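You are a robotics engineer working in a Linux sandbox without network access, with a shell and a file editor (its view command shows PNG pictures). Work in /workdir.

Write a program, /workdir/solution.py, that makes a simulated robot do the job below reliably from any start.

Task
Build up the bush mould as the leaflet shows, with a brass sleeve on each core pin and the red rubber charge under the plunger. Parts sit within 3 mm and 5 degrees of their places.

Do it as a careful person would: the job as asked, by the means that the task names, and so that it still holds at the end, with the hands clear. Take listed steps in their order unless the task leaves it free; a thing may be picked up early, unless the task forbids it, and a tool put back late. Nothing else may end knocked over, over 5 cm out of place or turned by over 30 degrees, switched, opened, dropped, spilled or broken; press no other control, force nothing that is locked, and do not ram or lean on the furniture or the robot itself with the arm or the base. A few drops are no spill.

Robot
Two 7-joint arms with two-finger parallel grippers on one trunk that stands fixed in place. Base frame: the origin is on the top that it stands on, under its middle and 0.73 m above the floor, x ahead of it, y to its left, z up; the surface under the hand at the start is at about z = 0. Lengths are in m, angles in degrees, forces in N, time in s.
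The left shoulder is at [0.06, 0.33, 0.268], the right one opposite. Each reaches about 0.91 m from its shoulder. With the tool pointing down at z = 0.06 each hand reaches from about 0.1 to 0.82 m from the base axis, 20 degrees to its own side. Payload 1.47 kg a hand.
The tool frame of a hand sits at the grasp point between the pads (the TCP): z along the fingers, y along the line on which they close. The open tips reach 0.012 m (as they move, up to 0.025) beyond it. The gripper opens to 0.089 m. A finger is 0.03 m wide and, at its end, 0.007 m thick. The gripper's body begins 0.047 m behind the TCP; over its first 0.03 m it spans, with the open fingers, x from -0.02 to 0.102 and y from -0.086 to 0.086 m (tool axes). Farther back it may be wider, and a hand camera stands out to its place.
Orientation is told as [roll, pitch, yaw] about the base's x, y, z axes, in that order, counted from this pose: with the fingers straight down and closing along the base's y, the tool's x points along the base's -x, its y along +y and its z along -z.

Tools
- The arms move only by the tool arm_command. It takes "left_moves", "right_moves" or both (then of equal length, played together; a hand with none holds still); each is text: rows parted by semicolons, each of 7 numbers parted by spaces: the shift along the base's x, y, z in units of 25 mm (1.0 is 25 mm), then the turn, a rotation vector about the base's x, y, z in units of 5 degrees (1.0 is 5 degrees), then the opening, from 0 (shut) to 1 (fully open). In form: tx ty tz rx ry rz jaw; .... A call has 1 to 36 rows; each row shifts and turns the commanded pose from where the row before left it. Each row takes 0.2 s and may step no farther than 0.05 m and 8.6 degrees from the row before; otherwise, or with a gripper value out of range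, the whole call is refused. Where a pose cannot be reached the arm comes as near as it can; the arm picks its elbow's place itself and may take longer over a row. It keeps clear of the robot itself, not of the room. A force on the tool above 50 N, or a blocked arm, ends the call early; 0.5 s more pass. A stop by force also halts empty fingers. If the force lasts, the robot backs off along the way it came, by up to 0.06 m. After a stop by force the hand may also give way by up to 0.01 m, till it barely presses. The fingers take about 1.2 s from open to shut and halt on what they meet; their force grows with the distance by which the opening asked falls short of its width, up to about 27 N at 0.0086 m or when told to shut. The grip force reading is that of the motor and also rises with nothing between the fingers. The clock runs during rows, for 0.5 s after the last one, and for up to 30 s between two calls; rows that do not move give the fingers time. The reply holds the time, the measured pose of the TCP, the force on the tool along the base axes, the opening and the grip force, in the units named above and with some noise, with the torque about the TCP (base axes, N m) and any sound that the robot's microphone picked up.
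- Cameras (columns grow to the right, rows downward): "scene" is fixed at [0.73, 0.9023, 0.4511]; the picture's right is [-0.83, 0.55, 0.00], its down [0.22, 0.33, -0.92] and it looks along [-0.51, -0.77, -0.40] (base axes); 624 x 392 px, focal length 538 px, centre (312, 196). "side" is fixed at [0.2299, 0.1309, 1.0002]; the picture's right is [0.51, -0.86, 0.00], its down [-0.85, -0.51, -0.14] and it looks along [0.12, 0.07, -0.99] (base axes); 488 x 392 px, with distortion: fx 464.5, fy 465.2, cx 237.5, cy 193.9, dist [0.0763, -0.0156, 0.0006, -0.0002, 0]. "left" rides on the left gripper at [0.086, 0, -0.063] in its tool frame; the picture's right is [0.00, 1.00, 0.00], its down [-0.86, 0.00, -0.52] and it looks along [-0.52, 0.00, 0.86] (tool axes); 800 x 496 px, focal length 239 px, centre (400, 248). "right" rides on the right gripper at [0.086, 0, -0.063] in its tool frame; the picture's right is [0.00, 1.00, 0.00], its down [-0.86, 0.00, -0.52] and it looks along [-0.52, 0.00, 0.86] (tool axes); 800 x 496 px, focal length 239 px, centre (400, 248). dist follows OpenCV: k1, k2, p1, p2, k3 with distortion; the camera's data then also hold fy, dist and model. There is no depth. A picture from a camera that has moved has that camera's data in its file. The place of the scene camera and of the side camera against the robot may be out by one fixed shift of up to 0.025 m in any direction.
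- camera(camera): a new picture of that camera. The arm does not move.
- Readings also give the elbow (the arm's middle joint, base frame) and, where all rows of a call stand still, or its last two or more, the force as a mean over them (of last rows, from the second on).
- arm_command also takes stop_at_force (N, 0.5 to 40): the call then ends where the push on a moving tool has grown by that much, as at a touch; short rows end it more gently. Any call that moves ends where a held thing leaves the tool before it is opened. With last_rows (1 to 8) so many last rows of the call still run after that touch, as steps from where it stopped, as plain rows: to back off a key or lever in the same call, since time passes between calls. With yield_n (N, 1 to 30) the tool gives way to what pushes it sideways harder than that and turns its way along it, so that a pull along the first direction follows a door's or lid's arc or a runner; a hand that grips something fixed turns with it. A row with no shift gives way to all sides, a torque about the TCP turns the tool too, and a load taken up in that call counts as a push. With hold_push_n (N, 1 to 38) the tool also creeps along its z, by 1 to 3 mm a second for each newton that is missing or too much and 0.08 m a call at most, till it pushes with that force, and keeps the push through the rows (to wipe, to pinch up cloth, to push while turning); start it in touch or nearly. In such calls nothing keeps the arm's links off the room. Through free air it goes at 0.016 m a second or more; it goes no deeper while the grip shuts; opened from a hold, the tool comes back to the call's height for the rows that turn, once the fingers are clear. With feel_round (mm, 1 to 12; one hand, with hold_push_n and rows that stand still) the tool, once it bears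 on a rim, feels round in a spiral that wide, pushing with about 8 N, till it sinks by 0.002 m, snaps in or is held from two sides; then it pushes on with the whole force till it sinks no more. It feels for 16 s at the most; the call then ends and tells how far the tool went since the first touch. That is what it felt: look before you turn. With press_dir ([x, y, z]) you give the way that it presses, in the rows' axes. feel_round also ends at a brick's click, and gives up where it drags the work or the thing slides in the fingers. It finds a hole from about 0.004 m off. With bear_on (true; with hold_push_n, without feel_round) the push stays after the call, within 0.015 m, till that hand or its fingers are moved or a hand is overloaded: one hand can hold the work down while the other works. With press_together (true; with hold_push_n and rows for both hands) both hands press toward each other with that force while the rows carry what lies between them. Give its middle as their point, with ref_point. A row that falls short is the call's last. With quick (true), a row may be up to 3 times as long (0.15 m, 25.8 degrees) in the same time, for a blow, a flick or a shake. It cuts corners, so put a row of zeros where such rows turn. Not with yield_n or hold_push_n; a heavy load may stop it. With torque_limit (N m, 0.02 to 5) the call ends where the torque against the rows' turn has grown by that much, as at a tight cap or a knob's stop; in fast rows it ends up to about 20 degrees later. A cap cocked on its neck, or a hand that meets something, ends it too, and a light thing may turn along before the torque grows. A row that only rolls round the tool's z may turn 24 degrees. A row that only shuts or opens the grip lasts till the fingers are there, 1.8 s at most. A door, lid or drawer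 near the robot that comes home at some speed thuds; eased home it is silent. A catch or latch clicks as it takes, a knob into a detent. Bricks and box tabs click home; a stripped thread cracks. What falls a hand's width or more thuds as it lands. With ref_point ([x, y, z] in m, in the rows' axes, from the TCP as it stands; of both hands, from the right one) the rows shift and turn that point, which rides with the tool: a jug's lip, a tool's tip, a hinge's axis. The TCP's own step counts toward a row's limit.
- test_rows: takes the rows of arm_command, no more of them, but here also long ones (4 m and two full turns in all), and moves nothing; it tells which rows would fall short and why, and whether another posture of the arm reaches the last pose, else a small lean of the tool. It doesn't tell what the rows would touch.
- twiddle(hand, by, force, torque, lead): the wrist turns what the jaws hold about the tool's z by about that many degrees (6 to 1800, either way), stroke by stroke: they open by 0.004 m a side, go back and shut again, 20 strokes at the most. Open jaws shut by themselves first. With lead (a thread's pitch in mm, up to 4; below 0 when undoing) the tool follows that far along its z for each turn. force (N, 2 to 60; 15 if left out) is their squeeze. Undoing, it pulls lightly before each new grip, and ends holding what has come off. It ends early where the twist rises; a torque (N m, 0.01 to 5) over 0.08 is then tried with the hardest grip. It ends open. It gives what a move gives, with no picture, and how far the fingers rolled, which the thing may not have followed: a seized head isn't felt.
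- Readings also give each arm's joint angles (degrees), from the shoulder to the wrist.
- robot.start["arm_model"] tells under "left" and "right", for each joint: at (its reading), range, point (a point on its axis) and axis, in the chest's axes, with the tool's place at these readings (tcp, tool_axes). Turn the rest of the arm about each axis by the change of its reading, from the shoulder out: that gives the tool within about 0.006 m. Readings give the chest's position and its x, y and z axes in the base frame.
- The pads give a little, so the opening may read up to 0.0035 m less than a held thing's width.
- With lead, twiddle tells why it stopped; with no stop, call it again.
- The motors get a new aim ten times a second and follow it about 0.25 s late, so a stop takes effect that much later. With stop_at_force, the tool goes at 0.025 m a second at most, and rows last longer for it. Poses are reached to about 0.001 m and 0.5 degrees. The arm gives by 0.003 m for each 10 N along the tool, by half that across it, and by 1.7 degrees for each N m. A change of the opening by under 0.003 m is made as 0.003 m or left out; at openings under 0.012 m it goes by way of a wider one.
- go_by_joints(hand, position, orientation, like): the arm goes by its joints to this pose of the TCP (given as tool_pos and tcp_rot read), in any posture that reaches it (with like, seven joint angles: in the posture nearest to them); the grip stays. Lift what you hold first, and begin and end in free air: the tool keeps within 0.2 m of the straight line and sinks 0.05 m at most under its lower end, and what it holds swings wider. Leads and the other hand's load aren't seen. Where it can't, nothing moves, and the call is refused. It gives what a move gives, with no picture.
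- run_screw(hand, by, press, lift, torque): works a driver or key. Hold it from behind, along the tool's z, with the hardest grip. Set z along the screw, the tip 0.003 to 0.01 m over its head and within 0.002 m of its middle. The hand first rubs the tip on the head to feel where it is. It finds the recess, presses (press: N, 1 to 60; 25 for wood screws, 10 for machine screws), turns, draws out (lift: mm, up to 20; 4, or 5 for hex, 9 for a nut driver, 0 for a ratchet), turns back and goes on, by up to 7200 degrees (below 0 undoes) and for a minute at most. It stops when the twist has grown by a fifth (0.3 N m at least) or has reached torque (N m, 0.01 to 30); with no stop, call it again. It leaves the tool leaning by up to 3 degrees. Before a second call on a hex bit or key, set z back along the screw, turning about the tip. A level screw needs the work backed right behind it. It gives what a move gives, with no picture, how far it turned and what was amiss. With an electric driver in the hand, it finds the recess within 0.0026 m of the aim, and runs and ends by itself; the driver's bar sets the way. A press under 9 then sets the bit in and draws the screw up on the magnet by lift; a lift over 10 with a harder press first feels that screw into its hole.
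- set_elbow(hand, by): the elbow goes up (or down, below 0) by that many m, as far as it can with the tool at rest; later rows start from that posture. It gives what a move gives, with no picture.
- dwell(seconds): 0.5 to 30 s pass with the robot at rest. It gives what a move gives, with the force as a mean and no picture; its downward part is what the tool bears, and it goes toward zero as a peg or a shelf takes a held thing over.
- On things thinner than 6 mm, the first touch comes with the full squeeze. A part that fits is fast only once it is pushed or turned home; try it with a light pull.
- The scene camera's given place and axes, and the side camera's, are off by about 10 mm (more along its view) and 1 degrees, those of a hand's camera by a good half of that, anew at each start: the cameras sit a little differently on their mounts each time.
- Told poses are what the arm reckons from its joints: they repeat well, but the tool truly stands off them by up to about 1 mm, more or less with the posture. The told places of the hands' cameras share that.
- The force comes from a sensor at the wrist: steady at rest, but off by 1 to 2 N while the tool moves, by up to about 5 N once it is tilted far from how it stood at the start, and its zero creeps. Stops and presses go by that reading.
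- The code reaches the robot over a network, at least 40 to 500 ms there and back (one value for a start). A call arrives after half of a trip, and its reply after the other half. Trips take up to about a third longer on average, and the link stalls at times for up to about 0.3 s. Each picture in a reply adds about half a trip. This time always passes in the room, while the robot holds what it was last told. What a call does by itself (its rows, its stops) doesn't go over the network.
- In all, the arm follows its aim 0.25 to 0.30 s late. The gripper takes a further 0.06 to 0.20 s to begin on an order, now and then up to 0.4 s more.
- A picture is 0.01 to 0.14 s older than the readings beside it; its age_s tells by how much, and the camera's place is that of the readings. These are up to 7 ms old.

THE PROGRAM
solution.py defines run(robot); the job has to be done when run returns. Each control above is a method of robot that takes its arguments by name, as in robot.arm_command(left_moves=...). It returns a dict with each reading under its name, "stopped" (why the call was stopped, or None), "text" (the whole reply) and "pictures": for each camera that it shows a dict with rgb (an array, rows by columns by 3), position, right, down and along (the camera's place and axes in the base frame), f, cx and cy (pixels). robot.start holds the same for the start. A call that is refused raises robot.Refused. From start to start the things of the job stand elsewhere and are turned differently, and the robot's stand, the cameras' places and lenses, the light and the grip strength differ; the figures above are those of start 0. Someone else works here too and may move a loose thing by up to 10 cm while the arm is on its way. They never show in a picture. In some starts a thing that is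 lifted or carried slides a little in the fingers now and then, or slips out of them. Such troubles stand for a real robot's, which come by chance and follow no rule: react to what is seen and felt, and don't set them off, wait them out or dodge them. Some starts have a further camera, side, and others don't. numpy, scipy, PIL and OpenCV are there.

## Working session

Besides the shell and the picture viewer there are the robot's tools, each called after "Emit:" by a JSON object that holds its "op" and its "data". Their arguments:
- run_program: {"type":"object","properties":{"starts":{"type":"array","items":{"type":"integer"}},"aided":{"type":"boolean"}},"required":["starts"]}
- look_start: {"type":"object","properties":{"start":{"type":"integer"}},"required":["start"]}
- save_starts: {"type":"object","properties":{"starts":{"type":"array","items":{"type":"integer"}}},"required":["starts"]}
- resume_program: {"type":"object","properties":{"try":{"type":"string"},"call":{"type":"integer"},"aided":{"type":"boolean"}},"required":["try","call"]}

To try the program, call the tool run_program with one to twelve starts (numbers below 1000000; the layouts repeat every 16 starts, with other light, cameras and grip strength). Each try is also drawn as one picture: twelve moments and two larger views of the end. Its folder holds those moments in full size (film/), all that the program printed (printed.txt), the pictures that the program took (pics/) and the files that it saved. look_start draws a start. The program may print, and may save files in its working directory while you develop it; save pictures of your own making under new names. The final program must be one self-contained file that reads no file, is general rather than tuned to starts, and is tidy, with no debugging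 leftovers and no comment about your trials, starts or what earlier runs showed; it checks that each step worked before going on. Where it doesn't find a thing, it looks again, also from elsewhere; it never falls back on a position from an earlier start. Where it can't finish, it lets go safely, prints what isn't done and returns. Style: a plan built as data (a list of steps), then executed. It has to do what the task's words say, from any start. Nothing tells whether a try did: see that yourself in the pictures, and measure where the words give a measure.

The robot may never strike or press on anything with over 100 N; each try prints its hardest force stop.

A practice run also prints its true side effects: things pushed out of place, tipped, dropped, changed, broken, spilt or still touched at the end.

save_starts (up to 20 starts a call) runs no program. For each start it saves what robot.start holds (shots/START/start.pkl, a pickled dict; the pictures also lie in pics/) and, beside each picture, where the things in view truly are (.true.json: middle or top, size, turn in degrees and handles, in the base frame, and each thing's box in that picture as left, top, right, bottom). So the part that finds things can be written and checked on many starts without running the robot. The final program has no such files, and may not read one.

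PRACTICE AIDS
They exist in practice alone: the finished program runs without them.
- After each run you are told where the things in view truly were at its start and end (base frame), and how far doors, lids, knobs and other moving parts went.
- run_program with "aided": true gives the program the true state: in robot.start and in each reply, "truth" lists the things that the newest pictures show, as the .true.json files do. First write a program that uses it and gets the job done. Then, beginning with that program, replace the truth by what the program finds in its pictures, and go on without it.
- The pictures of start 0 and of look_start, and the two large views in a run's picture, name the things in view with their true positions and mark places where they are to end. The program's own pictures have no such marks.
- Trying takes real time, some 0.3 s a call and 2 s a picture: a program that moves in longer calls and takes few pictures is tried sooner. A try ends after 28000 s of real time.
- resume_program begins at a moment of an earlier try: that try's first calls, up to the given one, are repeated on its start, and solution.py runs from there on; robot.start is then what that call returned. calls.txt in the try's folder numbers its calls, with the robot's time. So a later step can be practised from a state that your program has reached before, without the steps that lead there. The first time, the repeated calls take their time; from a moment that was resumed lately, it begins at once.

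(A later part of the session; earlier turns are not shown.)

```bash
cd /workdir && cat src/h_bench.py src/i_hands.py
```

```text
# ---------------------------------------------------------------------------------------------------
# Keeping track of the things
# ---------------------------------------------------------------------------------------------------

SURE, PLAIN, LIKELY = 0.66, 0.55, 0.42  # support: in any picture, in pictures from all round, if nothing fits better
FAINT, FAIR = 0.2, 0.6                  # template scores
FOUND = 0.3                             # support times template score that a thing needs at a new place
STAY = [pose()]
NUDGES = STAY + [pose(x, y) for x, y in ((0.005, 0), (-0.005, 0), (0, 0.005), (0, -0.005))]


def period_of(thing):
    """By how much a thing has to turn on the bench to look the same again; 0 if it always does."""
    if thing.shape.radius:
        return 0 if thing.upright else 180
    return 360 if thing.shape in (BLOCK, LEAFLET) or not thing.upright else 180


@dataclass
class Sighting:
    pose: np.ndarray
    support: float
    score: float = FAIR
    holder: Thing = None

    @property
    def merit(self):
        return self.support * self.score


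class Bench:
    """What is known of the things, and how pictures bring that up to date."""

    def __init__(self):
        self.base, self.block, self.leaflet, self.pot = (Thing(shape, pose()) for shape in (BASE, BLOCK, LEAFLET, POT))
        self.things = [self.base, self.block, self.leaflet, self.pot]
        self.things += [Thing(shape, pose()) for shape in (PLATE, CHARGE, PLUNGER, SLEEVE, SLEEVE, SLEEVE)]
        self.things += [Thing(shape, pose(*at, STORE_FLOOR), self.block) for shape in STORES for at in STORES[shape]]
        self.missing = [thing for thing in self.things if not thing.holder]
        self.spots = np.zeros((0, 3))  # where parts may be put down, and how much room there is

    @property
    def scene(self):
        return [thing for thing in self.things if (thing.holder or thing) not in self.missing]

    def group(self, thing):
        """A thing's holder, or itself, with all that is set into it."""
        root = thing.holder or thing
        return [root] + [other for other in self.things if other.holder is root]

    def lose(self, thing):
        root = thing.holder or thing
        if root not in self.missing:
            self.missing.append(root)

    def accept(self, thing, sighting):
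        move_group(self.group(thing), sighting.pose)
        thing.holder = sighting.holder
        if thing in self.missing:
            self.missing.remove(thing)

    def target(self, step):
        play = inverse(self.base.pose) @ self.pot.pose if step.follows_pot and self.pot.holder else pose()
        return self.base.pose @ pose(step.x, 0, step.seat) @ pose(*step.follows_pot * play[:2, 3], 0, wrap(heading(play), 180))

    def filled(self, shape, place):
        return any(thing.holder and thing.shape is shape and distance(thing.pose, place) < 0.008 for thing in self.things)

    def is_done(self, step):
        return self.filled(step.shape, self.target(step))

    def free_spots(self, shape):
        """Where there is room to put a part down, the nearest to the mould first."""
        room = np.hypot(shape.length, shape.height) / 2 + 0.02
        spots = self.spots[self.spots[:, 2] > room] * (1, 1, 0)
        for thing in self.scene:
            if thing.shape is not LEAFLET and thing.bottom < 0.005:
                spots = spots[~thing.contains(spots, room + 0.02)]
        return spots[np.argsort(np.linalg.norm(spots - self.base.middle, axis=1))]

    def in_socket(self, thing, place, holder, views):
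        """How a part shows in a place of the block or the mould; it counts as set in only if it sits true."""
        before, thing.pose = thing.pose, place
        doubt = spread(0.5, 0.5, 4, 0.5, 0.5, 0.01) if thing.shape.radius else spread(3, 3, 1.5, 1.5, 1.5, 3)
        share = best_fit(views, [thing], self.scene, place, doubt, STAY, 5.0)
        off, thing.pose = inverse(place) @ thing.pose, before
        log("in socket", thing.shape.name, show(off), share)  #DEV
        if distance(off, pose()) > TOLERANCE or angle_between(off, pose()) > TURN_TOLERANCE:
            return Sighting(place @ off, share)
        return Sighting(place if thing.shape.radius else place @ pose(*off[:2, 3], 0, heading(off)), share, FAIR, holder)

    def in_sockets(self, thing, views):
        places = [(self.block.pose @ pose(*at, STORE_FLOOR), self.block) for at in STORES.get(thing.shape, ())]
        places += [(self.target(step), self.base) for step in PLAN if step.shape is thing.shape]
        return [self.in_socket(thing, *place, views) for place in places if not self.filled(thing.shape, place[0])]

    def sightings(self, views, chart, thing, count, starts=STAY, fallen=False):
        """Where a thing's group shows, the best first; a fallen part may be on its side, or on or in another thing."""
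        things = self.group(thing)
        root, before, shape = things[0], things[0].pose, things[0].shape
        others = [other for other in self.scene if other not in things]
        solids = [other for other in others if other.shape is not LEAFLET]
        found, postures, levels = [], [pose() if root.upright else on_side(shape)], {max(round(root.bottom, 3), 0.0)}
        if fallen and shape not in (BASE, BLOCK):
            found, postures = self.in_sockets(root, views), [pose(), on_side(shape)]
            levels = {0.0} | {round(other.top, 3) for other in solids if other.shape.boxes}
        for posture, z in itertools.product(postures, levels):
            move_group(things, posture)
            pattern = joint_template(things) if root.upright else fallen_template(shape)
            for frame, score in chart.best_poses(pattern, period_of(root), 2 if z else count, z, solids):
                if score > FAINT:
                    move_group(things, frame @ posture)
                    share = fit_resting(views, things, others + things, starts, 3.0 if len(views) > 3 else 4.0)
                    if not any(root.overlaps(other) for other in solids):
                        found.append(Sighting(root.pose, share, score))
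        move_group(things, before)
        return sorted(found, key=lambda sighting: -sighting.merit)

    def observe(self, thing, views):
        """Finds a thing's group at its last place or near it; tells how far it has moved, or None."""
        things = self.group(thing)
        root, before, middle = things[0], things[0].pose, things[0].middle
        for starts in (STAY, NUDGES):
            move_group(things, before)
            share = fit_resting(views, things, self.scene, starts)
            if share >= SURE:
                break
        else:
            log("   doubt", root.shape.name, share, show(root.pose))  #DEV
            chart = Chart(views, (middle[:2] - 0.13, middle[:2] + 0.13), 0.0015 if root.shape.radius else 0.002)
            found = self.sightings(views, chart, root, 4, NUDGES)
            log_sightings("   search", root, found)  #DEV
            if found and found[0].merit > FOUND and found[0].support > share + 0.08:
                move_group(things, found[0].pose)
            elif share < LIKELY:
                move_group(things, before)
                return None
        if root.upright:
            turn = heading(root.pose) - heading(before)
            move_group(things, root.pose @ pose(yaw=(wrap(turn, period_of(root)) if period_of(root) else 0.0) - turn))
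        moved = np.linalg.norm(root.middle - middle) + np.radians(angle_between(root.pose, before)) * root.shape.length / 2
        log("seen", root.shape.name, share, show(root.pose), "moved %.1f" % (moved * 1000))  #DEV
        return moved


# ---------------------------------------------------------------------------------------------------
# Moving about and looking
# ---------------------------------------------------------------------------------------------------

# Tool poses about the shoulder: bearing, radius, height, spin, pitch
TOUR = [(-45, 0.27, 0.33, 0, 0), (10, 0.27, 0.33, 0, 0), (25, 0.45, 0.33, 0, -15), (-10, 0.52, 0.33, 0, -15),
        (-42, 0.55, 0.33, 0, -15), (-40, 0.48, 0.33, -90, 0), (-5, 0.45, 0.33, -90, 0), (5, 0.45, 0.33, 90, 0),
        (-30, 0.48, 0.33, 90, 0)]
SWEEP = [(bearing, 0.3, 0.33, spin, 0) for spin, bearings in ((0, (-60, -20, 20, 60)), (90, (45, 0, -45))) for bearing in bearings]

# Tool poses about a place that is looked at: spin, height, sideways shift
ALL_ROUND = ((0, 0.16, 0), (-100, 0.13, 0), (-50, 0.075, 0), (40, 0.13, 0), (110, 0.075, 0))
FROM_THREE_SIDES = ((0, 0.16, 0.06), (-90, 0.14, -0.06), (90, 0.14, -0.06))


class Hands:
    """Both arms, one of them at work, and their ways about the bench."""

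    def __init__(self, robot, bench):
        self.arms = self.left, self.right = Arm(robot, "left"), Arm(robot, "right")
        self.arm, self.bench = self.left, bench

    def room(self, arm, without=None):
        return Room(arm, self.arms, [thing for thing in self.bench.scene if thing not in (without, arm.held)])

    def route(self, goal):
        arm = self.arm
        return self.room(arm).route(goal, max(arm.opening, arm.jaw * FULL_OPENING))

    def go(self, goal):
        """Takes the hand at work along a free route to a pose."""
        self.rise()
        self.arm.lift_elbow()
        path = self.route(goal)
        if path is None:
            raise Setback("there is no free route")
        if self.arm.follow(path) or distance(self.arm.tool, goal) > 0.004 or angle_between(self.arm.tool, goal) > 2.5:
            raise Setback("the hand didn't get where it was sent")

    def creep(self, goal, step=0.005):
        """A straight move that ends at the first touch."""
        if self.arm.straight(goal, step, stop_at_force=5):
            raise Setback("something is in the way")

    def align(self, goal):
        """Brings the tool closely to a pose; it comes in the same way each time, so that the joints' play repeats."""
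        arm = self.arm
        away = shifted(goal, *1.2 * MM * unit(np.cross((0, 0, 1), goal[:3, 3] - arm.shoulder))[:2], 3 * MM)
        for _ in range(3):
            if np.linalg.norm((arm.tool - goal)[:2, 3]) < 0.45 * MM and angle_between(arm.tool, goal) < 0.6:
                return
            if arm.follow([away, away, goal]):
                raise Setback("something is in the way")

    def rise(self):
        """Lifts the hand straight up till it and its load are clear of everything on the bench."""
        arm = self.arm
        lowest = min(lowest_tip(arm.tool, 0.02), arm.load.bottom if arm.held else np.inf)
        if lowest < TRAVEL_HEIGHT - 0.003:
            start, count = arm.tool, int((TRAVEL_HEIGHT - lowest) / 0.015) + 1
            rises = np.r_[0.002, 0.006, np.linspace(0.012, max(TRAVEL_HEIGHT - lowest, 0.012), count)]
            if arm.follow([shifted(start, z=rise) for rise in rises]):
                raise Setback("the hand was stopped on its way up")

    def park(self):
        self.go(self.arm.parked)

    def engage(self, arm):
        """Makes an arm the one at work, with its camera calibrated and the other one out of the way."""
        if arm is not self.arm:
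            self.park()
            self.arm = arm
        if not arm.calibrated and self.bench.base not in self.bench.missing:
            self.calibrate()

    def unfold(self):
        """Brings both arms from wherever they stand into their elbow-up postures."""
        for arm in (self.right, self.left):
            arm.jaw = 0.15
            arm.straight(shifted(arm.tool, z=max(0.38 - arm.tool[2, 3], 0)))
        self.right.by_joints(self.right.parked)
        self.left.by_joints(self.left.from_polar(*TOUR[0]))

    def tour(self, stops):
        """Pictures of the bench from some poses about the shoulder."""
        views = []
        for bearing, *rest in stops:
            tool = self.arm.from_polar(self.arm.side * bearing, *rest)
            if self.route(tool):
                self.go(tool)
                views.append(self.arm.look())
        return views

    def views_of(self, place, stops):
        """Pictures of a place from above, from as near to some stops as the arm can come."""
        arm, room, views = self.arm, self.room(self.arm), []
        bearing = arm.to_polar(pose(*place) @ DOWN)[0]
        for spin, height, side in stops:
            for rise, lean in itertools.product((0, 0.06, 0.14), (0, -15, 15, -30, 30)):
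                tool = pose(*place, bearing, lean) @ pose(0, 0, height + rise, spin) @ FACING_IN @ pose(-0.02, side)
                if (lowest_tip(tool, 0.02) > TRAVEL_HEIGHT + 0.04 * bool(arm.held)
                        and room.gap([tool], arm.jaw * FULL_OPENING) > 0.015 and self.route(tool)):
                    self.go(tool)
                    views.append(arm.look())
                    break
        return views

    def survey(self):
        """Finds all things, and roughly how the left camera sits; what isn't plain to see stays missing."""
        bench, views = self.bench, self.tour(TOUR)
        if len(views) < 3:
            raise Setback("the bench can't be looked over")
        rough = Chart(views, WORK_AREA, 0.005)
        landmarks = [Thing(shape, frame) for shape in (BASE, POT) for frame, _ in rough.best_poses(template(shape), 180, 1)]
        fit(views, [resting([landmark]) for landmark in landmarks], (), 10, self.left)
        charts = Chart(views, WORK_AREA, 0.0025), Chart(views, LEAFLET_AREA, 0.004)
        for thing in list(bench.missing):
            found = bench.sightings(views, charts[thing is bench.leaflet], thing, 5 if thing.shape.radius else 3, NUDGES if thing is bench.leaflet else STAY)
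            log_sightings("found", thing, found)  #DEV
            if found:
                bench.accept(thing, found[0])
                if found[0].merit < FOUND and thing is not bench.leaflet:
                    bench.lose(thing)
        bench.spots = charts[0].bare_spots([thing for thing in bench.scene if thing is not bench.leaflet])

    def calibrate(self):
        """Finds how the camera of the arm at work sits, from pictures of the mould from all round."""
        arm, bench = self.arm, self.bench
        things, arm.jaw = bench.group(bench.base), 0.6
        views = self.views_of((*bench.base.pose[:2, 3], max(thing.top for thing in things)), ALL_ROUND)
        if len(views) < 3:
            raise Setback("the mould can't be looked at from all round")
        known, mount, results = bench.base.pose, arm.mount, []
        for shift in [np.zeros(3), *0.012 * np.eye(3), *-0.012 * np.eye(3)]:
            arm.mount = mount @ pose(*shift)
            move_group(things, known)
            for reach in (10, 3):
                fit(views, [resting(things)], bench.scene, reach, arm)
            results.append((np.median([support([view], things, bench.scene) for view in views]), arm.mount, bench.base.pose))
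            log("calibrate", arm.name, show(arm.mount), show(bench.base.pose), [round(support([view], things, bench.scene), 2) for view in views])  #DEV
            if results[-1][0] > SURE:
                break
        share, arm.mount, seen = max(results, key=lambda result: result[0])
        if share < LIKELY:
            arm.mount = mount
            move_group(things, known)
            bench.lose(bench.base)
            raise Setback("the mould isn't where it was")
        move_group(things, pose(*seen[:2, 3], 0, heading(seen)))
        arm.calibrated = True

    def look_round(self, place, within):
        """Pictures of a place from three sides, and their chart so far around it."""
        bench, views = self.bench, self.views_of((*place[:2], 0.02), FROM_THREE_SIDES)
        for holder in (bench.base, bench.block):
            if views and holder not in bench.missing and np.linalg.norm(holder.middle - place) < 0.15:
                bench.observe(holder, views)
        return views, Chart(views, (place[:2] - within, place[:2] + within), 0.0015)

    def searches(self, thing):
        """Pictures and charts in which a missing thing may show: of its last place, then of ever more of the bench."""
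        self.engage(self.arm)
        yield self.look_round(thing.middle, 0.2)
        for arm, stops in ((self.left, TOUR), (self.left, SWEEP), (self.right, SWEEP)):
            if not self.arm.held:
                self.engage(arm)
            views = self.tour(stops)
            yield views, Chart(views, REACHED_AREA, 0.0025)

    def seek(self, thing):
        """Looks for a missing thing, and looks again from close by wherever it seems to show."""
        bench = self.bench
        for views, chart in self.searches(thing):
            found = bench.sightings(views, chart, thing, 5, NUDGES, fallen=True) if views else []
            log_sightings("seek", thing, found)  #DEV
            for sighting in [sighting for sighting in found if sighting.support > 0.35][:3]:
                views, chart = self.look_round(Thing(thing.shape, sighting.pose).middle, 0.03)
                close = bench.sightings(views, chart, thing, 2, NUDGES, fallen=True) if len(views) > 1 else []
                log_sightings("close", thing, close)  #DEV
                if any(sighting.support > PLAIN for sighting in close):
                    bench.accept(thing, max(close, key=lambda sighting: sighting.support))
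                    return
        raise Setback(f"the {thing.shape.name} can't be found")
```

```bash
cd /workdir && cat src/j_job.py src/z_dev.py; cat tmp/inject.py; cat tmp/brief.sh; cat tmp/dev.py
```

```text
# ---------------------------------------------------------------------------------------------------
# Carrying out the plan
# ---------------------------------------------------------------------------------------------------

ATTEMPTS = 12
SKEWS = (0, 6, -6, 12, -12, 18, -18)

# How far a part may sit from where the fingers took it: when firmly held, and after sliding
FIRM = spread(0.4, 1, 0.4, 0.5, 0.5, 0.7)
LOOSE = spread(3, 1, 3, 0.7, 4, 0.7)
SLIDES = [pose(x, 0, z, pitch=pitch) for x, z, pitch in
          ((0, 0, 0.004), (0, 0, 0.008), (0, 0, -0.004), (0.005, 0, 0), (-0.005, 0, 0), (0, 0, 10), (0, 0, -10))]


class Job:
    def __init__(self, robot):
        self.bench = Bench()
        self.hands = Hands(robot, self.bench)

    def expect(self, thing, views, within):
        """Makes sure that a thing is still about where it was."""
        moved = self.bench.observe(thing, views)
        if moved is None:
            self.bench.lose(thing)
        if moved is None or moved > within:
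            raise Setback(f"the {(thing.holder or thing).shape.name} isn't where it was")

    # ---- taking a part ----

    def rooms(self, thing):
        """The room that each arm has around a thing, with the cost of using that arm."""
        return [(self.hands.room(arm, thing), 0.0 if arm is self.hands.arm else 1.2) for arm in self.hands.arms]

    def fetch(self, step):
        """Takes a part for a step; if none can go straight to its place, one is first brought to where it can."""
        bench, shape = self.bench, step.shape
        parts = [thing for thing in bench.scene if thing.shape is shape and thing.holder is not bench.base]
        parts.sort(key=lambda thing: distance(thing.pose, bench.base.pose))
        for thing in parts:
            grip = thing.upright and plan_grip(self.rooms(thing), thing, upright_grips(shape, step.tips), bench.target(step), step.floor)
            if grip:
                return self.take(thing, grip)
        for thing in parts:
            if not (thing.upright or shape.radius):
                return self.tip_back(thing)
            kinds = [upright_grips(shape, step.tips, SKEWS)] if thing.upright else [lying_grips(shape), scooping_grips(shape)]
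            for grips in kinds:
                grip = plan_grip(self.rooms(thing), thing, grips)
                if grip:
                    self.take(thing, grip)
                    return self.put_down()
        raise Setback("there is no way to grip it")

    def take(self, thing, grip):
        """Comes down over a part, looking at it twice, grips it and lifts it."""
        hands, arm = self.hands, grip.arm
        log("grip", arm.name, grip.cost, show(grip.pads @ DOWN), round(grip.span, 3), round(grip.opening, 3), grip.skew)  #DEV
        hands.engage(arm)
        arm.jaw, slack = grip.opening / FULL_OPENING, 0.0 if thing.upright else 0.005
        hands.go(raised(grip.pick_tool(thing), max(TRAVEL_HEIGHT, thing.top + 0.03)))
        self.expect(thing, [arm.look()], 0.008 + slack)
        hands.creep(raised(grip.pick_tool(thing), thing.top + 0.012))
        self.expect(thing, [arm.look()], 0.005 + slack)
        pick = grip.pick_tool(thing)
        if hands.room(arm, thing).gap([pick], grip.opening) <= 0:
            raise Setback("there is no room for the hand")
        hands.align(shifted(pick, z=arm.tool[2, 3] - pick[2, 3]))
        hands.creep(pick, 0.003)
        log("at pick", show(inverse(pick) @ arm.tool))  #DEV
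        if thing.upright:
            view = arm.look()
            self.expect(thing, [view], 0.003)
            if thing.holder:
                best_fit([view], [thing], self.bench.scene, thing.pose, spread(1, 1, 0.1, 0.1, 0.1, 0.01), STAY, 3.0)
        arm.set_opening(0)
        thing.holder, arm.held = None, thing
        arm.hold = arm.firm_hold = grip.hold(thing, arm.tool)
        if not arm.grips or arm.opening > grip.span + 0.0025 + slack:
            arm.release()
            self.bench.lose(thing)
            raise Setback("the grip missed")
        hands.rise()
        self.check_hold(arm.look())

    def check_hold(self, view):
        """Measures how the part sits in the fingers, and whether it has slid."""
        arm = self.hands.arm
        thing, pivot = arm.held, view.tool @ pad_frame(arm.held.shape)
        if not arm.grips:
            raise Setback("the part isn't in the fingers")
        fits = []
        for doubt, starts in ((FIRM, STAY), (LOOSE, STAY), (LOOSE, SLIDES)):
            thing.pose = view.tool @ arm.firm_hold
            fits.append((best_fit([view], [thing], (), pivot, doubt, starts, 4.0), thing.pose))
        firm, loose = fits[0], fits[2] if fits[2][0] > fits[1][0] + 0.15 else fits[1]
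        points = Thing(thing.shape, pose()).skin()
        pixels, seen = view.project(apply(firm[1], points))
        shift = np.linalg.norm(view.project(apply(loose[1], points))[0] - pixels, axis=1)[seen].mean()
        slid = shift > 3 and loose[0] > firm[0] + 0.15
        log("hold", "SLID" if slid else "", "px %.1f" % shift, *[(round(s, 2), show(inverse(pivot) @ f @ inverse(view.tool @ arm.firm_hold) @ pivot)) for s, f in (firm, loose)])  #DEV
        arm.hold = inverse(view.tool) @ (loose if slid else firm)[1]
        if slid:
            arm.firm_hold = arm.hold
        view.load = Thing(thing.shape, view.tool @ arm.hold)
        log_hold(view)  #DEV

    # ---- setting a part to rights ----

    def find_rest(self):
        """A tool pose that stands the held part on a free spot or, failing that, lays it there as it hangs."""
        arm, room = self.hands.arm, self.hands.room(self.hands.arm)
        shape = arm.held.shape
        spots = [spot for spot in self.bench.free_spots(shape) if 0.25 < np.linalg.norm((spot - arm.shoulder)[:2]) < 0.65]
        for posture, lowest in ((pose(), -0.003), (settled(shape, arm.load.pose), -np.inf)):
            tool = posture @ inverse(arm.hold)
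            tips = lowest_tip(tool, shape.width)
            for spot in spots[::3] if tips > lowest else ():
                tools = [pose(*spot[:2], max(0, 0.001 - tips), yaw) @ tool for yaw in range(0, 360, 20)]
                index = best_pose(room, tools, shape.width, arm.opening + 0.009, TRAVEL_HEIGHT, 1.5)[1]
                if index is not None and self.hands.route(shifted(tools[index], z=TRAVEL_HEIGHT)):
                    return tools[index]
        raise Setback("there is nowhere to put it down")

    def put_down(self):
        hands, arm = self.hands, self.hands.arm
        hands.rise()
        hands.go(shifted(self.find_rest(), z=TRAVEL_HEIGHT))
        self.check_hold(arm.look())
        rest, thing = self.find_rest(), arm.held
        hands.go(shifted(rest, z=TRAVEL_HEIGHT))
        hands.creep(shifted(rest, z=0.008))
        touched = arm.straight(shifted(rest, z=-0.006), 0.001, stop_at_force=3)
        if not (touched and arm.grips):
            raise Setback("it didn't come to rest")
        log("put down", show(arm.load.pose))  #DEV
        thing.pose = pose(*arm.load.middle[:2], 0, heading(arm.load.pose))
        if not arm.load.upright:
            self.bench.lose(thing)
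        arm.release()
        hands.rise()

    def tip_back(self, thing):
        """Pushes a flat part that lies on its side over onto its underside."""
        way = unit(-thing.pose[:3, 2] * (1, 1, 0))
        start = pose(*(thing.middle - way * (thing.shape.height / 2 + 0.02))[:2], 0, np.degrees(np.arctan2(way[1], way[0])))
        tools = [raised(start @ pose(yaw=yaw, pitch=lean) @ DOWN, thing.top - 0.008) for yaw in (90, -90) for lean in (0, 20, -20)]
        for room, _ in sorted(self.rooms(thing), key=lambda entry: entry[1]):
            free = [tool for tool in tools if room.gap([shifted(tool, *share * way) for share in (0, 0.02, 0.04)], 0) > 0.002]
            if free:
                self.hands.engage(room.arm)
                room.arm.jaw = 0.0
                self.hands.go(raised(free[0], TRAVEL_HEIGHT))
                self.bench.lose(thing)
                self.hands.creep(free[0])
                self.hands.creep(shifted(free[0], *0.04 * way), 0.003)
                return
        raise Setback("it lies on its side, with no room to tip it back")

    # ---- setting it in ----

    def bring(self, step):
        """Carries the held part to just over its place, looking at the mould on the way; gives the seated tool pose."""
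        hands, base = self.hands, self.bench.base
        arm, shape = hands.arm, step.shape
        turn = best_place(hands.room(arm), shape, inverse(arm.hold), self.bench.target(step), step.floor)[1]
        if turn is None:
            raise Setback("it can't be set in as it is held")

        def tool_at(height):
            return shifted(self.bench.target(step), z=height - step.seat) @ turn @ inverse(arm.hold)

        high, views = max(TRAVEL_HEIGHT, step.mouth + 0.025), []
        for side in (0.09, -0.09) if step.hides_mould else (0,):
            stops = (shifted(tool_at(high) @ pose(y=side), z=rise) for rise in (0, 0.05, 0.1))
            stop = next(filter(hands.route, stops), None)
            if stop is not None:
                hands.go(stop)
                views.append(arm.look())
                self.check_hold(views[-1])
        if not views:
            raise Setback("the mould can't be looked at")
        self.expect(base, views, 0.008)
        if step.hides_mould:
            hands.go(tool_at(high))
        hands.creep(tool_at(step.mouth + 0.012))
        view = arm.look()
        self.check_hold(view)
        if not step.hides_mould:
            self.expect(base, [view], 0.004)
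        hands.creep(tool_at(step.mouth + 0.003), 0.003)
        hands.align(tool_at(step.mouth + 0.003))
        log("at mouth", show(inverse(tool_at(step.mouth + 0.003)) @ arm.tool))  #DEV
        return tool_at(step.seat)

    def push_home(self, step, seated):
        """Lowers the held part till it is seated, or as far as the fingers can go with it."""
        arm = self.hands.arm
        deepest = shifted(seated, z=max(-0.008, step.floor + 0.002 - lowest_tip(seated, arm.opening)))
        home = max(seated[2, 3], deepest[2, 3])
        for force in (8, 8, None, 12, 16):
            if force:
                arm.straight(shifted(arm.tool, z=deepest[2, 3] - arm.tool[2, 3]), 0.0015, stop_at_force=force)
            else:
                arm.follow([arm.tool], hold_push_n=8, feel_round=3, press_dir=[0, 0, -1])
            log("underside at", force, (arm.tool @ arm.hold)[2, 3].round(4))  #DEV
            if not arm.grips:
                raise Setback("the part isn't in the fingers")
            if arm.tool[2, 3] < home + 0.003:
                return
        raise Setback("it doesn't go in")

    def set_in(self, step):
        hands, bench = self.hands, self.bench
        arm, thing = hands.arm, hands.arm.held
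        self.push_home(step, self.bring(step))
        if not step.hides_mould:
            self.expect(bench.base, [arm.look()], 0.003)
        log("before release", show(inverse(bench.target(step)) @ arm.load.pose))  #DEV
        arm.release()
        thing.pose = bench.target(step)
        bench.lose(thing)
        hands.creep(raised(arm.tool, max(thing.top, step.floor) + 0.025))
        self.check_place(step, thing, [arm.look()])

    def check_place(self, step, thing, views):
        """Counts a part as set in if it plainly sits true; if not, it stays missing and is looked at from all round."""
        bench = self.bench
        bench.accept(thing, Sighting(bench.target(step), 0.0))
        bench.observe(bench.base, views)
        sighting = bench.in_socket(thing, bench.target(step), bench.base, views)
        if sighting.holder and sighting.support > PLAIN:
            bench.accept(thing, sighting)
        else:
            bench.lose(thing)

    # ---- the whole job ----

    def take_stock(self):
        """Gets the hand clear after a setback, and looks for whatever is missing."""
        hands, arm = self.hands, self.hands.arm
        if arm.held and not arm.grips:
            arm.held.pose = pose(*arm.load.middle[:2], 0, heading(arm.tool))
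            self.bench.lose(arm.held)
            arm.release()
        hands.rise()
        while self.bench.missing:
            hands.seek(self.bench.missing[0])

    def carry_out(self, step):
        """Tries a step till it is done; tells whether it is. A part that twice won't go in is gripped anew."""
        hands, tries_with_hold = self.hands, 0
        for _ in range(ATTEMPTS):
            try:
                self.take_stock()
                if self.bench.is_done(step):
                    return True
                if hands.arm.held and tries_with_hold >= 2:
                    self.put_down()
                if not hands.arm.held:
                    tries_with_hold = 0
                    self.fetch(step)
                if hands.arm.held:
                    tries_with_hold += 1
                    self.set_in(step)
            except Setback as setback:
                print(f"{step.title}: {setback}")
                log("SETBACK", setback)  #DEV
                if "found" in str(setback) or "no way" in str(setback): break  #DEV
        return self.bench.is_done(step)

    def withdraw(self):
        """Lets go of whatever is still held, and takes the hands clear."""
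        hands = self.hands
        for action in (self.put_down, hands.park) if hands.arm.held and hands.arm.grips else (hands.park,):
            try:
                action()
            except Setback as setback:
                print(f"withdrawing: {setback}")


def run(robot):
    job = Job(robot)
    start_log(job)  #DEV
    steps = list(PLAN)
    try:
        job.hands.unfold()
        job.hands.survey()
        while steps and job.carry_out(steps[0]):
            log("==== done:", steps[0].title)  #DEV
            steps.pop(0)
    except Setback as setback:
        print(setback)
    job.withdraw()
    print("Not done: " + ", ".join(step.title for step in steps) if steps else "The mould is built.")




import pickle, time, traceback
LOG = {"job": None, "views": [], "file": None, "truth": None, "last": {}}
TRUE_NAMES = {"mould base": "base", "mould plunger": "plunger", "mould leaflet": "leaflet"}


def show(frame):
    import warnings; warnings.simplefilter("ignore")
    return "(%.1f %.1f %.1f | %.1f %.1f %.1f)" % (*frame[:3, 3] * 1000, *Rotation.from_matrix(frame[:3, :3]).as_euler("ZYX", degrees=True))


def log(*words):
    if LOG["file"] is None:
        LOG["file"] = open("log.txt", "w")
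    LOG["file"].write(" ".join("%.2f" % w if isinstance(w, float) and abs(w) > .1 else str(w) for w in words) + "\n")
    LOG["file"].flush()


def log_sightings(tag, thing, found):
    log(tag, thing.shape.name, *["%s%s%s %.2f*%.2f" % ((Thing(thing.shape, f.pose).middle * 1000).round().astype(int).tolist(), "u" if tilt(f.pose) < 20 else "l", "S" if f.holder else "", f.support, f.score) for f in found[:3]])


def start_log(job):
    LOG["job"] = job


def log_reply(arm, reply):
    log("    %.1f %s %s F%s T%s w%.1f g%.0f j%s %s" % (reply["time_s"], arm.name[0], show(arm.tool @ DOWN), arm.force.round(1).tolist(),
        np.round(reply[arm.name + "_ft_torque"], 2).tolist(), arm.opening * 1000, arm.squeeze, arm.angles[[2, 3, 6]].round().astype(int).tolist(), (reply["stopped"] or "")[:160]))
    sounds = [l for l in reply.get("text", "").splitlines() if "sound" in l.lower() or "heard" in l.lower()]
    if sounds: log("SOUND", sounds)
    if reply["stopped"] and "as much as was asked" not in reply["stopped"]: log("STOPPED", reply["stopped"][:200])


def true_things():
    truth = LOG["truth"] or []
    return truth.get("things", []) if isinstance(truth, dict) else truth


def log_hold(view):
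    near = [t for t in true_things() if TRUE_NAMES.get(t["name"], t["name"]) == view.load.shape.name]
    if near:
        t = min(near, key=lambda t: np.linalg.norm(np.array(t["centre"]) - view.load.middle))
        log("   true-est", ((np.array(t["centre"]) - view.load.middle) @ view.tool[:3, :3] * 1000).round(1).tolist(), "tilt true", t["tilt"], "est %.1f" % tilt(view.load.pose))


def log_view(view, picture):
    job = LOG["job"]
    index = len(LOG["views"])
    LOG["views"].append(dict(pic={k: v for k, v in picture.items() if k != "rgb"}, arm=view.arm.name, lens=view.arm.lens, mount=view.arm.mount, opening=view.opening,
                             scene=[(t.shape.name, t.pose, t.holder and t.holder.shape.name, t is view.arm.held) for t in job.bench.scene], hold=view.arm.hold, firm=view.arm.firm_hold, truth=true_things()))
    log("    view", index)
    pickle.dump(LOG["views"], open("views.pkl", "wb"))


class Spy:
    def __init__(self, robot):
        self.robot = robot

    def __getattr__(self, name):
        return getattr(self.robot, name)

    def camera(self, **args):
        reply = self.robot.camera(**args)
        LOG["truth"] = reply.get("truth")
        return reply


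real_run = run


def run(robot):
    try:
        real_run(Spy(robot))
    except Exception:
        log(traceback.format_exc())
        print(traceback.format_exc()[-300:])


INJECT = {"rng": None, "count": {}}
plain_take = Job.take


def dropping_take(self, thing, grip):
    plain_take(self, thing, grip)
    rng = INJECT["rng"] = INJECT["rng"] or np.random.default_rng(int(abs(self.bench.base.pose[0, 3]) * 1e5))
    name, arm = thing.shape.name, self.hands.arm
    if INJECT["count"].get(name, 0) < DROPS.get(name, 0) and arm.load.upright:
        INJECT["count"][name] = INJECT["count"].get(name, 0) + 1
        goal = shifted(arm.tool, *rng.normal(0, 0.004, 2), -0.02)
        goal[:3, :3] = (pose(pitch=rng.normal(0, 7), roll=rng.normal(0, 7)) @ goal)[:3, :3]
        arm.straight(goal)
        arm.set_opening(arm.opening + 0.009)
        arm.set_opening(0)
        log("INJECTED DROP", name)
        raise Setback("dropped for the test")


Job.take = dropping_take
#!/bin/bash
# key lines of a run's log
grep -E "SETBACK|STOPPED|SOUND|SLID|INJECT|^seek|^close|put down|Traceback|Error|File|^grip.*(right)|doubt" $1/log.txt | cut -c1-${2:-170}
import sys,pickle,glob,time,types
sys.path.insert(0,'/workdir/tmp')
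from plot import things as truth_things
from sv import survey
def log_reply(*a): pass
def log_view(v,p): v.rgb=p['rgb']
def log(*a): pass
def log_sightings(*a): pass
def show(f): return ""
for f in sorted(glob.glob('/workdir/src/[a-h]_*.py')): exec(compile(open(f).read(),f,'exec'))
np.set_printoptions(precision=3,suppress=True,linewidth=170)
NAMES={'mould base':BASE,'cavity plate':PLATE,'transfer pot':POT,'rubber charge':CHARGE,'mould plunger':PLUNGER,'mould leaflet':LEAFLET,'pin block':BLOCK,'brass sleeve':SLEEVE,'core pin':CORE_PIN,'guide pin':GUIDE_PIN}
def true_scene(l):
    out=[]
    for t in truth_things(l):
        if t['name'] in NAMES:
            s=NAMES[t['name']];yaw=t['yaw']
            out.append(Thing(s,pose(*t['centre'][:2],t['foot_top_z'][0],yaw)))
    return out
def survey_views(l):
    arm=types.SimpleNamespace(mount=np.eye(4),held=None,hold=None);V=[]
    for s in survey(l):
        arm.lens=inverse(s['tool'])@camera_pose(s['pic']);arm.opening=s['opening'];V.append(View(s['pic'],arm));V[-1].rgb=s['pic']['rgb']
    return arm,V
def draw(v,things,scene=(),k=2):
    im=cv2.resize(v.rgb,None,fx=k,fy=k,interpolation=cv2.INTER_CUBIC)
    for t in things:
        P,q,n,dk=v.visible_edges(t,scene)
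        for p,d in zip(q,dk): cv2.circle(im,tuple(((p+.5)*k*16-8).astype(int)),12,(255,0,255) if d else (0,255,0),-1,cv2.LINE_AA,4)
    return im
def mstr(m): return f"{m[:3,3]*1000} {Rotation.from_matrix(m[:3,:3]).as_rotvec(degrees=True)}"
SH={s.name:s for s in NAMES.values()}
class Replay:
    def __init__(s,run):
        s.dir=glob.glob(f'/workdir/runs/*{run}')[-1];s.meta=pickle.load(open(s.dir+'/views.pkl','rb'))
        s.files=sorted((f for f in glob.glob(s.dir+'/pics/*.png') if not f.split('/')[-1].startswith('000_')),key=lambda f:int(f.split('/')[-1].split('_')[0]))
    def get(s,i):
        m=s.meta[i];arm=types.SimpleNamespace(mount=m['mount'],lens=m['lens'],opening=m['opening'],name=m['arm'],held=None,hold=None)
        v=View(dict(m['pic'],rgb=cv2.imread(s.files[i])[...,::-1].copy()),arm);sc=[];held=None
        for n,p,h,hd in m['scene']:
            sc.append(Thing(SH[n],p,h))
            if hd: held=sc[-1];held.pose=v.tool@m['hold']
        for t in sc: t.holder=next((o for o in sc if o.shape.name==t.holder),None)
        if held: arm.held=held;arm.hold=m['hold'];v.load=Thing(held.shape,held.pose)
        return v,sc,held
def crop(im,k=2,box=(230,60,570,400)): return im[box[1]*k:box[3]*k,box[0]*k:box[2]*k]
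def tile(ims,n,path='/workdir/tmp/a.png'):
    ims=list(ims)
    while len(ims)%n: ims.append(0*ims[0])
    cv2.imwrite(path,np.vstack([np.hstack(ims[i:i+n]) for i in range(0,len(ims),n)])[...,::-1])
def show(f): return "(%.1f %.1f %.1f | %.1f %.1f %.1f)" % (*f[:3,3]*1000,*Rotation.from_matrix(f[:3,:3]).as_euler("ZYX",degrees=True))
```

```bash
cd /workdir && grep -n "SETBACK" runs/013_start4/log.txt | head -20; n=$(grep -n "didn't get where" runs/013_start4/log.txt | head -1 | cut -d: -f1); sed -n "$((n-60)),$((n+2))p" runs/013_start4/log.txt | cut -c1-190
```

```text
64:SETBACK the hand was stopped on its way up
117:SETBACK dropped for the test
355:SETBACK dropped for the test
573:SETBACK dropped for the test
661:SETBACK the grip missed
843:SETBACK there is no room for the hand
868:SETBACK the grip missed
963:SETBACK the hand didn't get where it was sent
971:SETBACK the hand didn't get where it was sent
979:SETBACK the hand didn't get where it was sent
987:SETBACK the hand didn't get where it was sent
995:SETBACK the hand didn't get where it was sent
1003:SETBACK the hand didn't get where it was sent
1011:SETBACK the hand didn't get where it was sent
1019:SETBACK the hand didn't get where it was sent
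1027:SETBACK the hand didn't get where it was sent
close guide pin [360, 129, 33]u 0.41*0.60 [407, 161, 33]u 0.18*0.60 [324, 272, 42]uS 0.01*0.60
elbow
    1363.1 r (439.9 -104.2 197.2 | -56.9 0.2 15.1) F[0.3, -0.1, 0.4] T[0.0, 0.07, 0.0] w10.0 g0 j[141, 140, -81] 
    1366.7 r (413.1 58.5 180.5 | -125.7 -0.2 -0.2) F[0.3, -0.1, 0.4] T[0.01, 0.06, -0.01] w10.0 g0 j[148, 108, -13] 
    view 171
elbow
    1368.3 r (413.0 58.4 180.6 | -125.6 -0.2 -0.2) F[0.5, 0.0, 0.5] T[-0.01, 0.09, -0.02] w10.0 g0 j[148, 108, -13] 
    1372.1 r (394.6 170.4 159.5 | 144.2 0.0 0.3) F[0.2, 0.0, 0.5] T[-0.01, 0.05, -0.01] w10.0 g0 j[140, 88, 78] 
    view 172
elbow
    1373.8 r (394.6 170.4 159.8 | 144.2 0.0 0.3) F[0.3, 0.0, 0.7] T[0.0, 0.05, -0.02] w10.0 g0 j[151, 88, 82] 
    1380.0 r (357.1 49.2 159.3 | -35.7 -0.1 0.0) F[0.3, 0.0, 0.4] T[-0.01, 0.06, -0.01] w10.0 g0 j[149, 121, -96] 
    view 173
seen pin block 0.75 (370.5 163.6 0.0 | -145.3 0.0 0.0) moved 0.2
in socket guide pin (0.0 -0.0 -0.1 | 0.0 0.0 0.0) 0.08376664550597542
in socket guide pin (0.2 0.1 3.6 | -0.0 0.2 -0.0) 0.18
in socket guide pin (0.0 0.0 0.0 | -0.0 0.0 -0.0) 0.04435640511992013
close guide pin [375, 109, 25]l 0.42*0.35 [360, 129, 40]u 0.18*0.60 [389, 134, 25]l 0.38*0.21
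elbow
    1384.9 r (357.2 49.2 159.3 | -35.8 -0.1 -0.0) F[0.3, 0.1, 0.4] T[-0.02, 0.06, -0.01] w10.0 g0 j[149, 121, -96] 
    1389.8 r (435.2 -96.8 200.9 | -140.3 30.2 -0.1) F[0.3, 0.1, 0.3] T[-0.04, 0.07, -0.02] w10.0 g0 j[156, 153, -4] 
    view 174
elbow
    1391.4 r (435.3 -96.8 200.9 | -140.2 30.2 -0.1) F[0.4, 0.0, 0.3] T[-0.02, 0.08, 0.0] w10.0 g0 j[156, 153, -4] 
    1396.6 r (529.0 84.3 219.8 | 129.8 0.1 0.0) F[0.4, 0.0, 0.4] T[-0.02, 0.08, -0.01] w10.0 g0 j[151, 74, 83] 
    view 175
elbow
    1398.4 r (529.1 84.3 219.8 | 129.8 0.1 0.0) F[0.4, 0.2, 0.5] T[-0.04, 0.07, -0.01] w10.0 g0 j[166, 74, 87] 
    1404.8 r (491.7 2.0 170.4 | -50.7 -0.1 -14.8) F[0.4, 0.1, 0.7] T[-0.01, 0.05, -0.02] w10.0 g0 j[151, 84, -101] 
    view 176
in socket guide pin (0.0 0.0 -2.1 | -0.0 0.0 -0.0) 0.16
in socket guide pin (0.0 -0.0 4.1 | 0.0 0.0 0.1) 0.28
in socket guide pin (-0.0 -0.0 -0.0 | -0.0 -0.0 0.0) 0.043954444699311576
close guide pin [360, 129, 40]u 0.28*0.60 [514, 48, 7]l 0.42*0.32 [531, 62, 7]l 0.38*0.28
elbow
    1409.2 r (491.8 2.0 170.6 | -50.7 -0.1 -14.8) F[0.5, -0.1, 0.6] T[0.02, 0.06, -0.03] w10.0 g0 j[164, 84, -96] 
    1416.8 r (311.2 -397.8 399.2 | 165.2 -0.1 -0.2) F[0.5, 0.0, 0.4] T[-0.02, 0.09, -0.01] w10.0 g0 j[153, 121, 28] 
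elbow
    1418.3 l (186.5 602.2 399.6 | -114.6 0.1 -0.3) F[0.1, 0.3, 0.3] T[-0.07, 0.0, -0.01] w40.0 g0 j[118, 93, -169] 
    1423.5 l (250.1 139.1 329.6 | 134.9 -0.1 0.1) F[0.1, 0.4, 0.3] T[-0.08, 0.0, -0.01] w40.0 g0 j[127, 114, -151] 
    view 177
elbow
    1425.4 l (250.2 139.1 329.6 | 134.9 -0.1 0.1) F[0.2, 0.7, 0.6] T[-0.12, 0.01, -0.01] w40.0 g0 j[136, 113, -164] 
    1428.5 l (325.8 377.5 329.6 | -170.1 0.0 0.1) F[-0.2, 0.6, 0.4] T[-0.12, -0.05, -0.01] w40.0 g0 j[124, 115, -139] 
    view 178
elbow
    1430.4 l (326.1 377.3 329.5 | -170.1 0.1 0.1) F[0.0, 0.5, 0.6] T[-0.1, -0.01, -0.01] w40.0 g0 j[134, 113, -161] 
    1433.2 l (466.8 520.3 330.7 | -155.0 15.0 0.1) F[0.2, 0.6, 0.2] T[-0.13, 0.02, -0.03] w40.0 g0 j[83, 86, -151] 
    view 179
elbow
    1435.0 l (467.7 519.9 330.6 | -155.0 15.1 0.0) F[0.2, 0.3, 0.4] T[-0.08, 0.01, -0.02] w40.0 g0 j[63, 85, -163] 
    1438.5 l (571.4 240.1 329.1 | 170.1 14.9 0.2) F[0.1, 0.4, 0.0] T[-0.09, 0.01, -0.02] w40.0 g0 j[69, 62, -155] 
    view 180
elbow
    1440.5 l (571.3 240.4 329.2 | 170.1 14.8 0.2) F[0.4, 0.6, 0.3] T[-0.11, 0.06, -0.03] w40.0 g0 j[38, 59, -167] 
    1443.9 l (469.0 -38.3 330.5 | 138.0 14.9 -0.1) F[0.1, 0.3, -0.1] T[-0.08, -0.01, -0.03] w40.0 g0 j[53, 37, -165] 
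    view 181
elbow
    1445.4 l (469.1 -38.1 330.6 | 138.0 14.9 -0.1) F[0.2, 0.4, 0.1] T[-0.08, 0.02, -0.03] w40.0 g0 j[53, 38, -165] 
    1446.8 l (460.8 -26.4 329.5 | 122.3 12.8 -0.3) F[0.1, 0.0, 0.3] T[-0.03, 0.02, 0.0] w40.0 g0 j[68, 43, -176] 
SETBACK the hand didn't get where it was sent
elbow
    1448.0 l (460.8 -26.5 329.4 | 122.4 12.8 -0.2) F[0.1, -0.1, 0.3] T[-0.01, 0.01, 0.0] w40.0 g0 j[68, 43, -176] 
```

```bash
cd /workdir && bash tmp/brief.sh runs/013_start13 200 | head -50; ls runs/013_start4; grep -n "" runs/013_start4/calls.txt | tail -3 | cut -c1-200
```

```text
INJECTED DROP core pin
SETBACK dropped for the test
seek core pin [399, 74, 26]uS 0.74*0.60 [567, -26, 33]l 0.37*0.29 [435, 227, 16]l 0.27*0.37
close core pin [399, 74, 26]uS 0.72*0.60 [400, 66, 39]u 0.43*0.21 [371, 80, 23]l 0.38*0.20
INJECTED DROP brass sleeve
SETBACK dropped for the test
seek brass sleeve [609, 212, 8]l 0.76*0.62 [606, 208, 12]u 0.39*0.68 [526, 1, 44]u 0.23*0.60
close brass sleeve [555, -17, 44]u 0.18*0.60 [584, -34, 41]uS 0.17*0.60 [526, 1, 44]u 0.16*0.60
close brass sleeve [584, -34, 44]u 0.17*0.60 [555, -17, 44]u 0.17*0.60 [526, 1, 41]uS 0.15*0.60
close brass sleeve [355, -47, 38]u 0.34*0.39 [584, -34, 41]uS 0.22*0.60 [356, -40, 34]l 0.29*0.34
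seek brass sleeve [609, 212, 8]l 0.72*0.45 [604, 214, 12]u 0.53*0.44 [924, -60, 8]l 0.47*0.43
close brass sleeve [555, -17, 44]u 0.17*0.60 [526, 1, 44]u 0.17*0.60 [584, -34, 44]u 0.15*0.60
close brass sleeve [526, 1, 41]uS 0.17*0.60 [555, -17, 41]uS 0.17*0.60 [584, -34, 41]uS 0.14*0.60
close brass sleeve [919, -57, 8]l 0.43*0.31 [921, -66, 12]u 0.35*0.34 [925, -53, 8]l 0.37*0.27
seek brass sleeve [584, -34, 44]u 0.32*0.60 [917, -61, 12]u 0.54*0.30 [938, -74, 8]l 0.49*0.32
close brass sleeve [912, -54, 8]l 0.46*0.30 [920, -65, 12]u 0.39*0.33 [931, -54, 8]l 0.45*0.26
close brass sleeve [921, -56, 8]l 0.46*0.29 [920, -63, 12]u 0.36*0.33 [919, -58, 8]l 0.47*0.22
close brass sleeve
seek brass sleeve [612, 208, 8]l 0.59*0.39 [924, -67, 8]l 0.59*0.33 [993, -66, 8]l 0.56*0.31
close brass sleeve [609, 212, 8]l 0.66*0.60 [554, -17, 40]uS 0.28*0.60 [526, 1, 40]uS 0.20*0.60
grip right 0.93 (0.0 0.0 17.0 | 0.0 0.0 0.0) 0.016 0.03 0
grip right 0.93 (0.0 0.0 17.0 | 0.0 0.0 0.0) 0.016 0.03 0
hold SLID px 5.6 (0.0, '(-0.2 0.0 -0.3 | 0.0 -0.1 -0.0)') (0.73, '(-5.3 0.1 0.2 | -0.1 0.1 0.1)')
put down (586.1 90.7 8.0 | 23.0 89.6 140.3)
seek brass sleeve [582, 80, 8]l 0.86*0.61 [577, 81, 12]u 0.39*0.56 [526, 1, 45]u 0.19*0.60
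close brass sleeve [582, 80, 8]l 0.84*0.61 [588, 77, 12]u 0.38*0.58 [526, 1, 45]u 0.19*0.60
put down (580.4 80.1 0.9 | -139.9 0.2 -0.1)
hold SLID px 9.5 (0.23, '(0.0 0.0 0.0 | -0.0 0.0 -0.0)') (0.62, '(4.7 0.2 2.2 | 0.0 -3.1 -0.1)')
INJECTED DROP guide pin
SETBACK dropped for the test
seek guide pin [399, 55, 25]l 0.68*0.64 [394, 34, 25]l 0.48*0.48 [390, 27, 36]uS 0.32*0.60
close guide pin [399, 55, 25]l 0.78*0.67 [395, 38, 25]l 0.49*0.49 [390, 27, 36]uS 0.19*0.60
put down (620.1 79.6 0.5 | -120.3 -0.3 0.0)
INJECTED DROP plunger
SETBACK dropped for the test
seek plunger [784, 170, 14]u 0.65*0.78 [554, -18, 85]uS 0.25*0.60 [771, 147, 14]u 0.19*0.62
close plunger [784, 170, 14]u 0.68*0.78 [555, -14, 85]uS 0.35*0.60 [776, 155, 14]u 0.20*0.62
   doubt plunger 0.63 (783.6 168.9 -0.0 | 61.1 0.0 0.0)
put down (620.0 99.9 1.5 | 159.8 -0.2 -0.2)
calls.txt
film
film.png
log.txt
pics
printed.txt
solution.py
views.pkl
596:596 1518.8 s arm_command
597:597 1519.9 s set_elbow
598:598 1526.5 s arm_command
```

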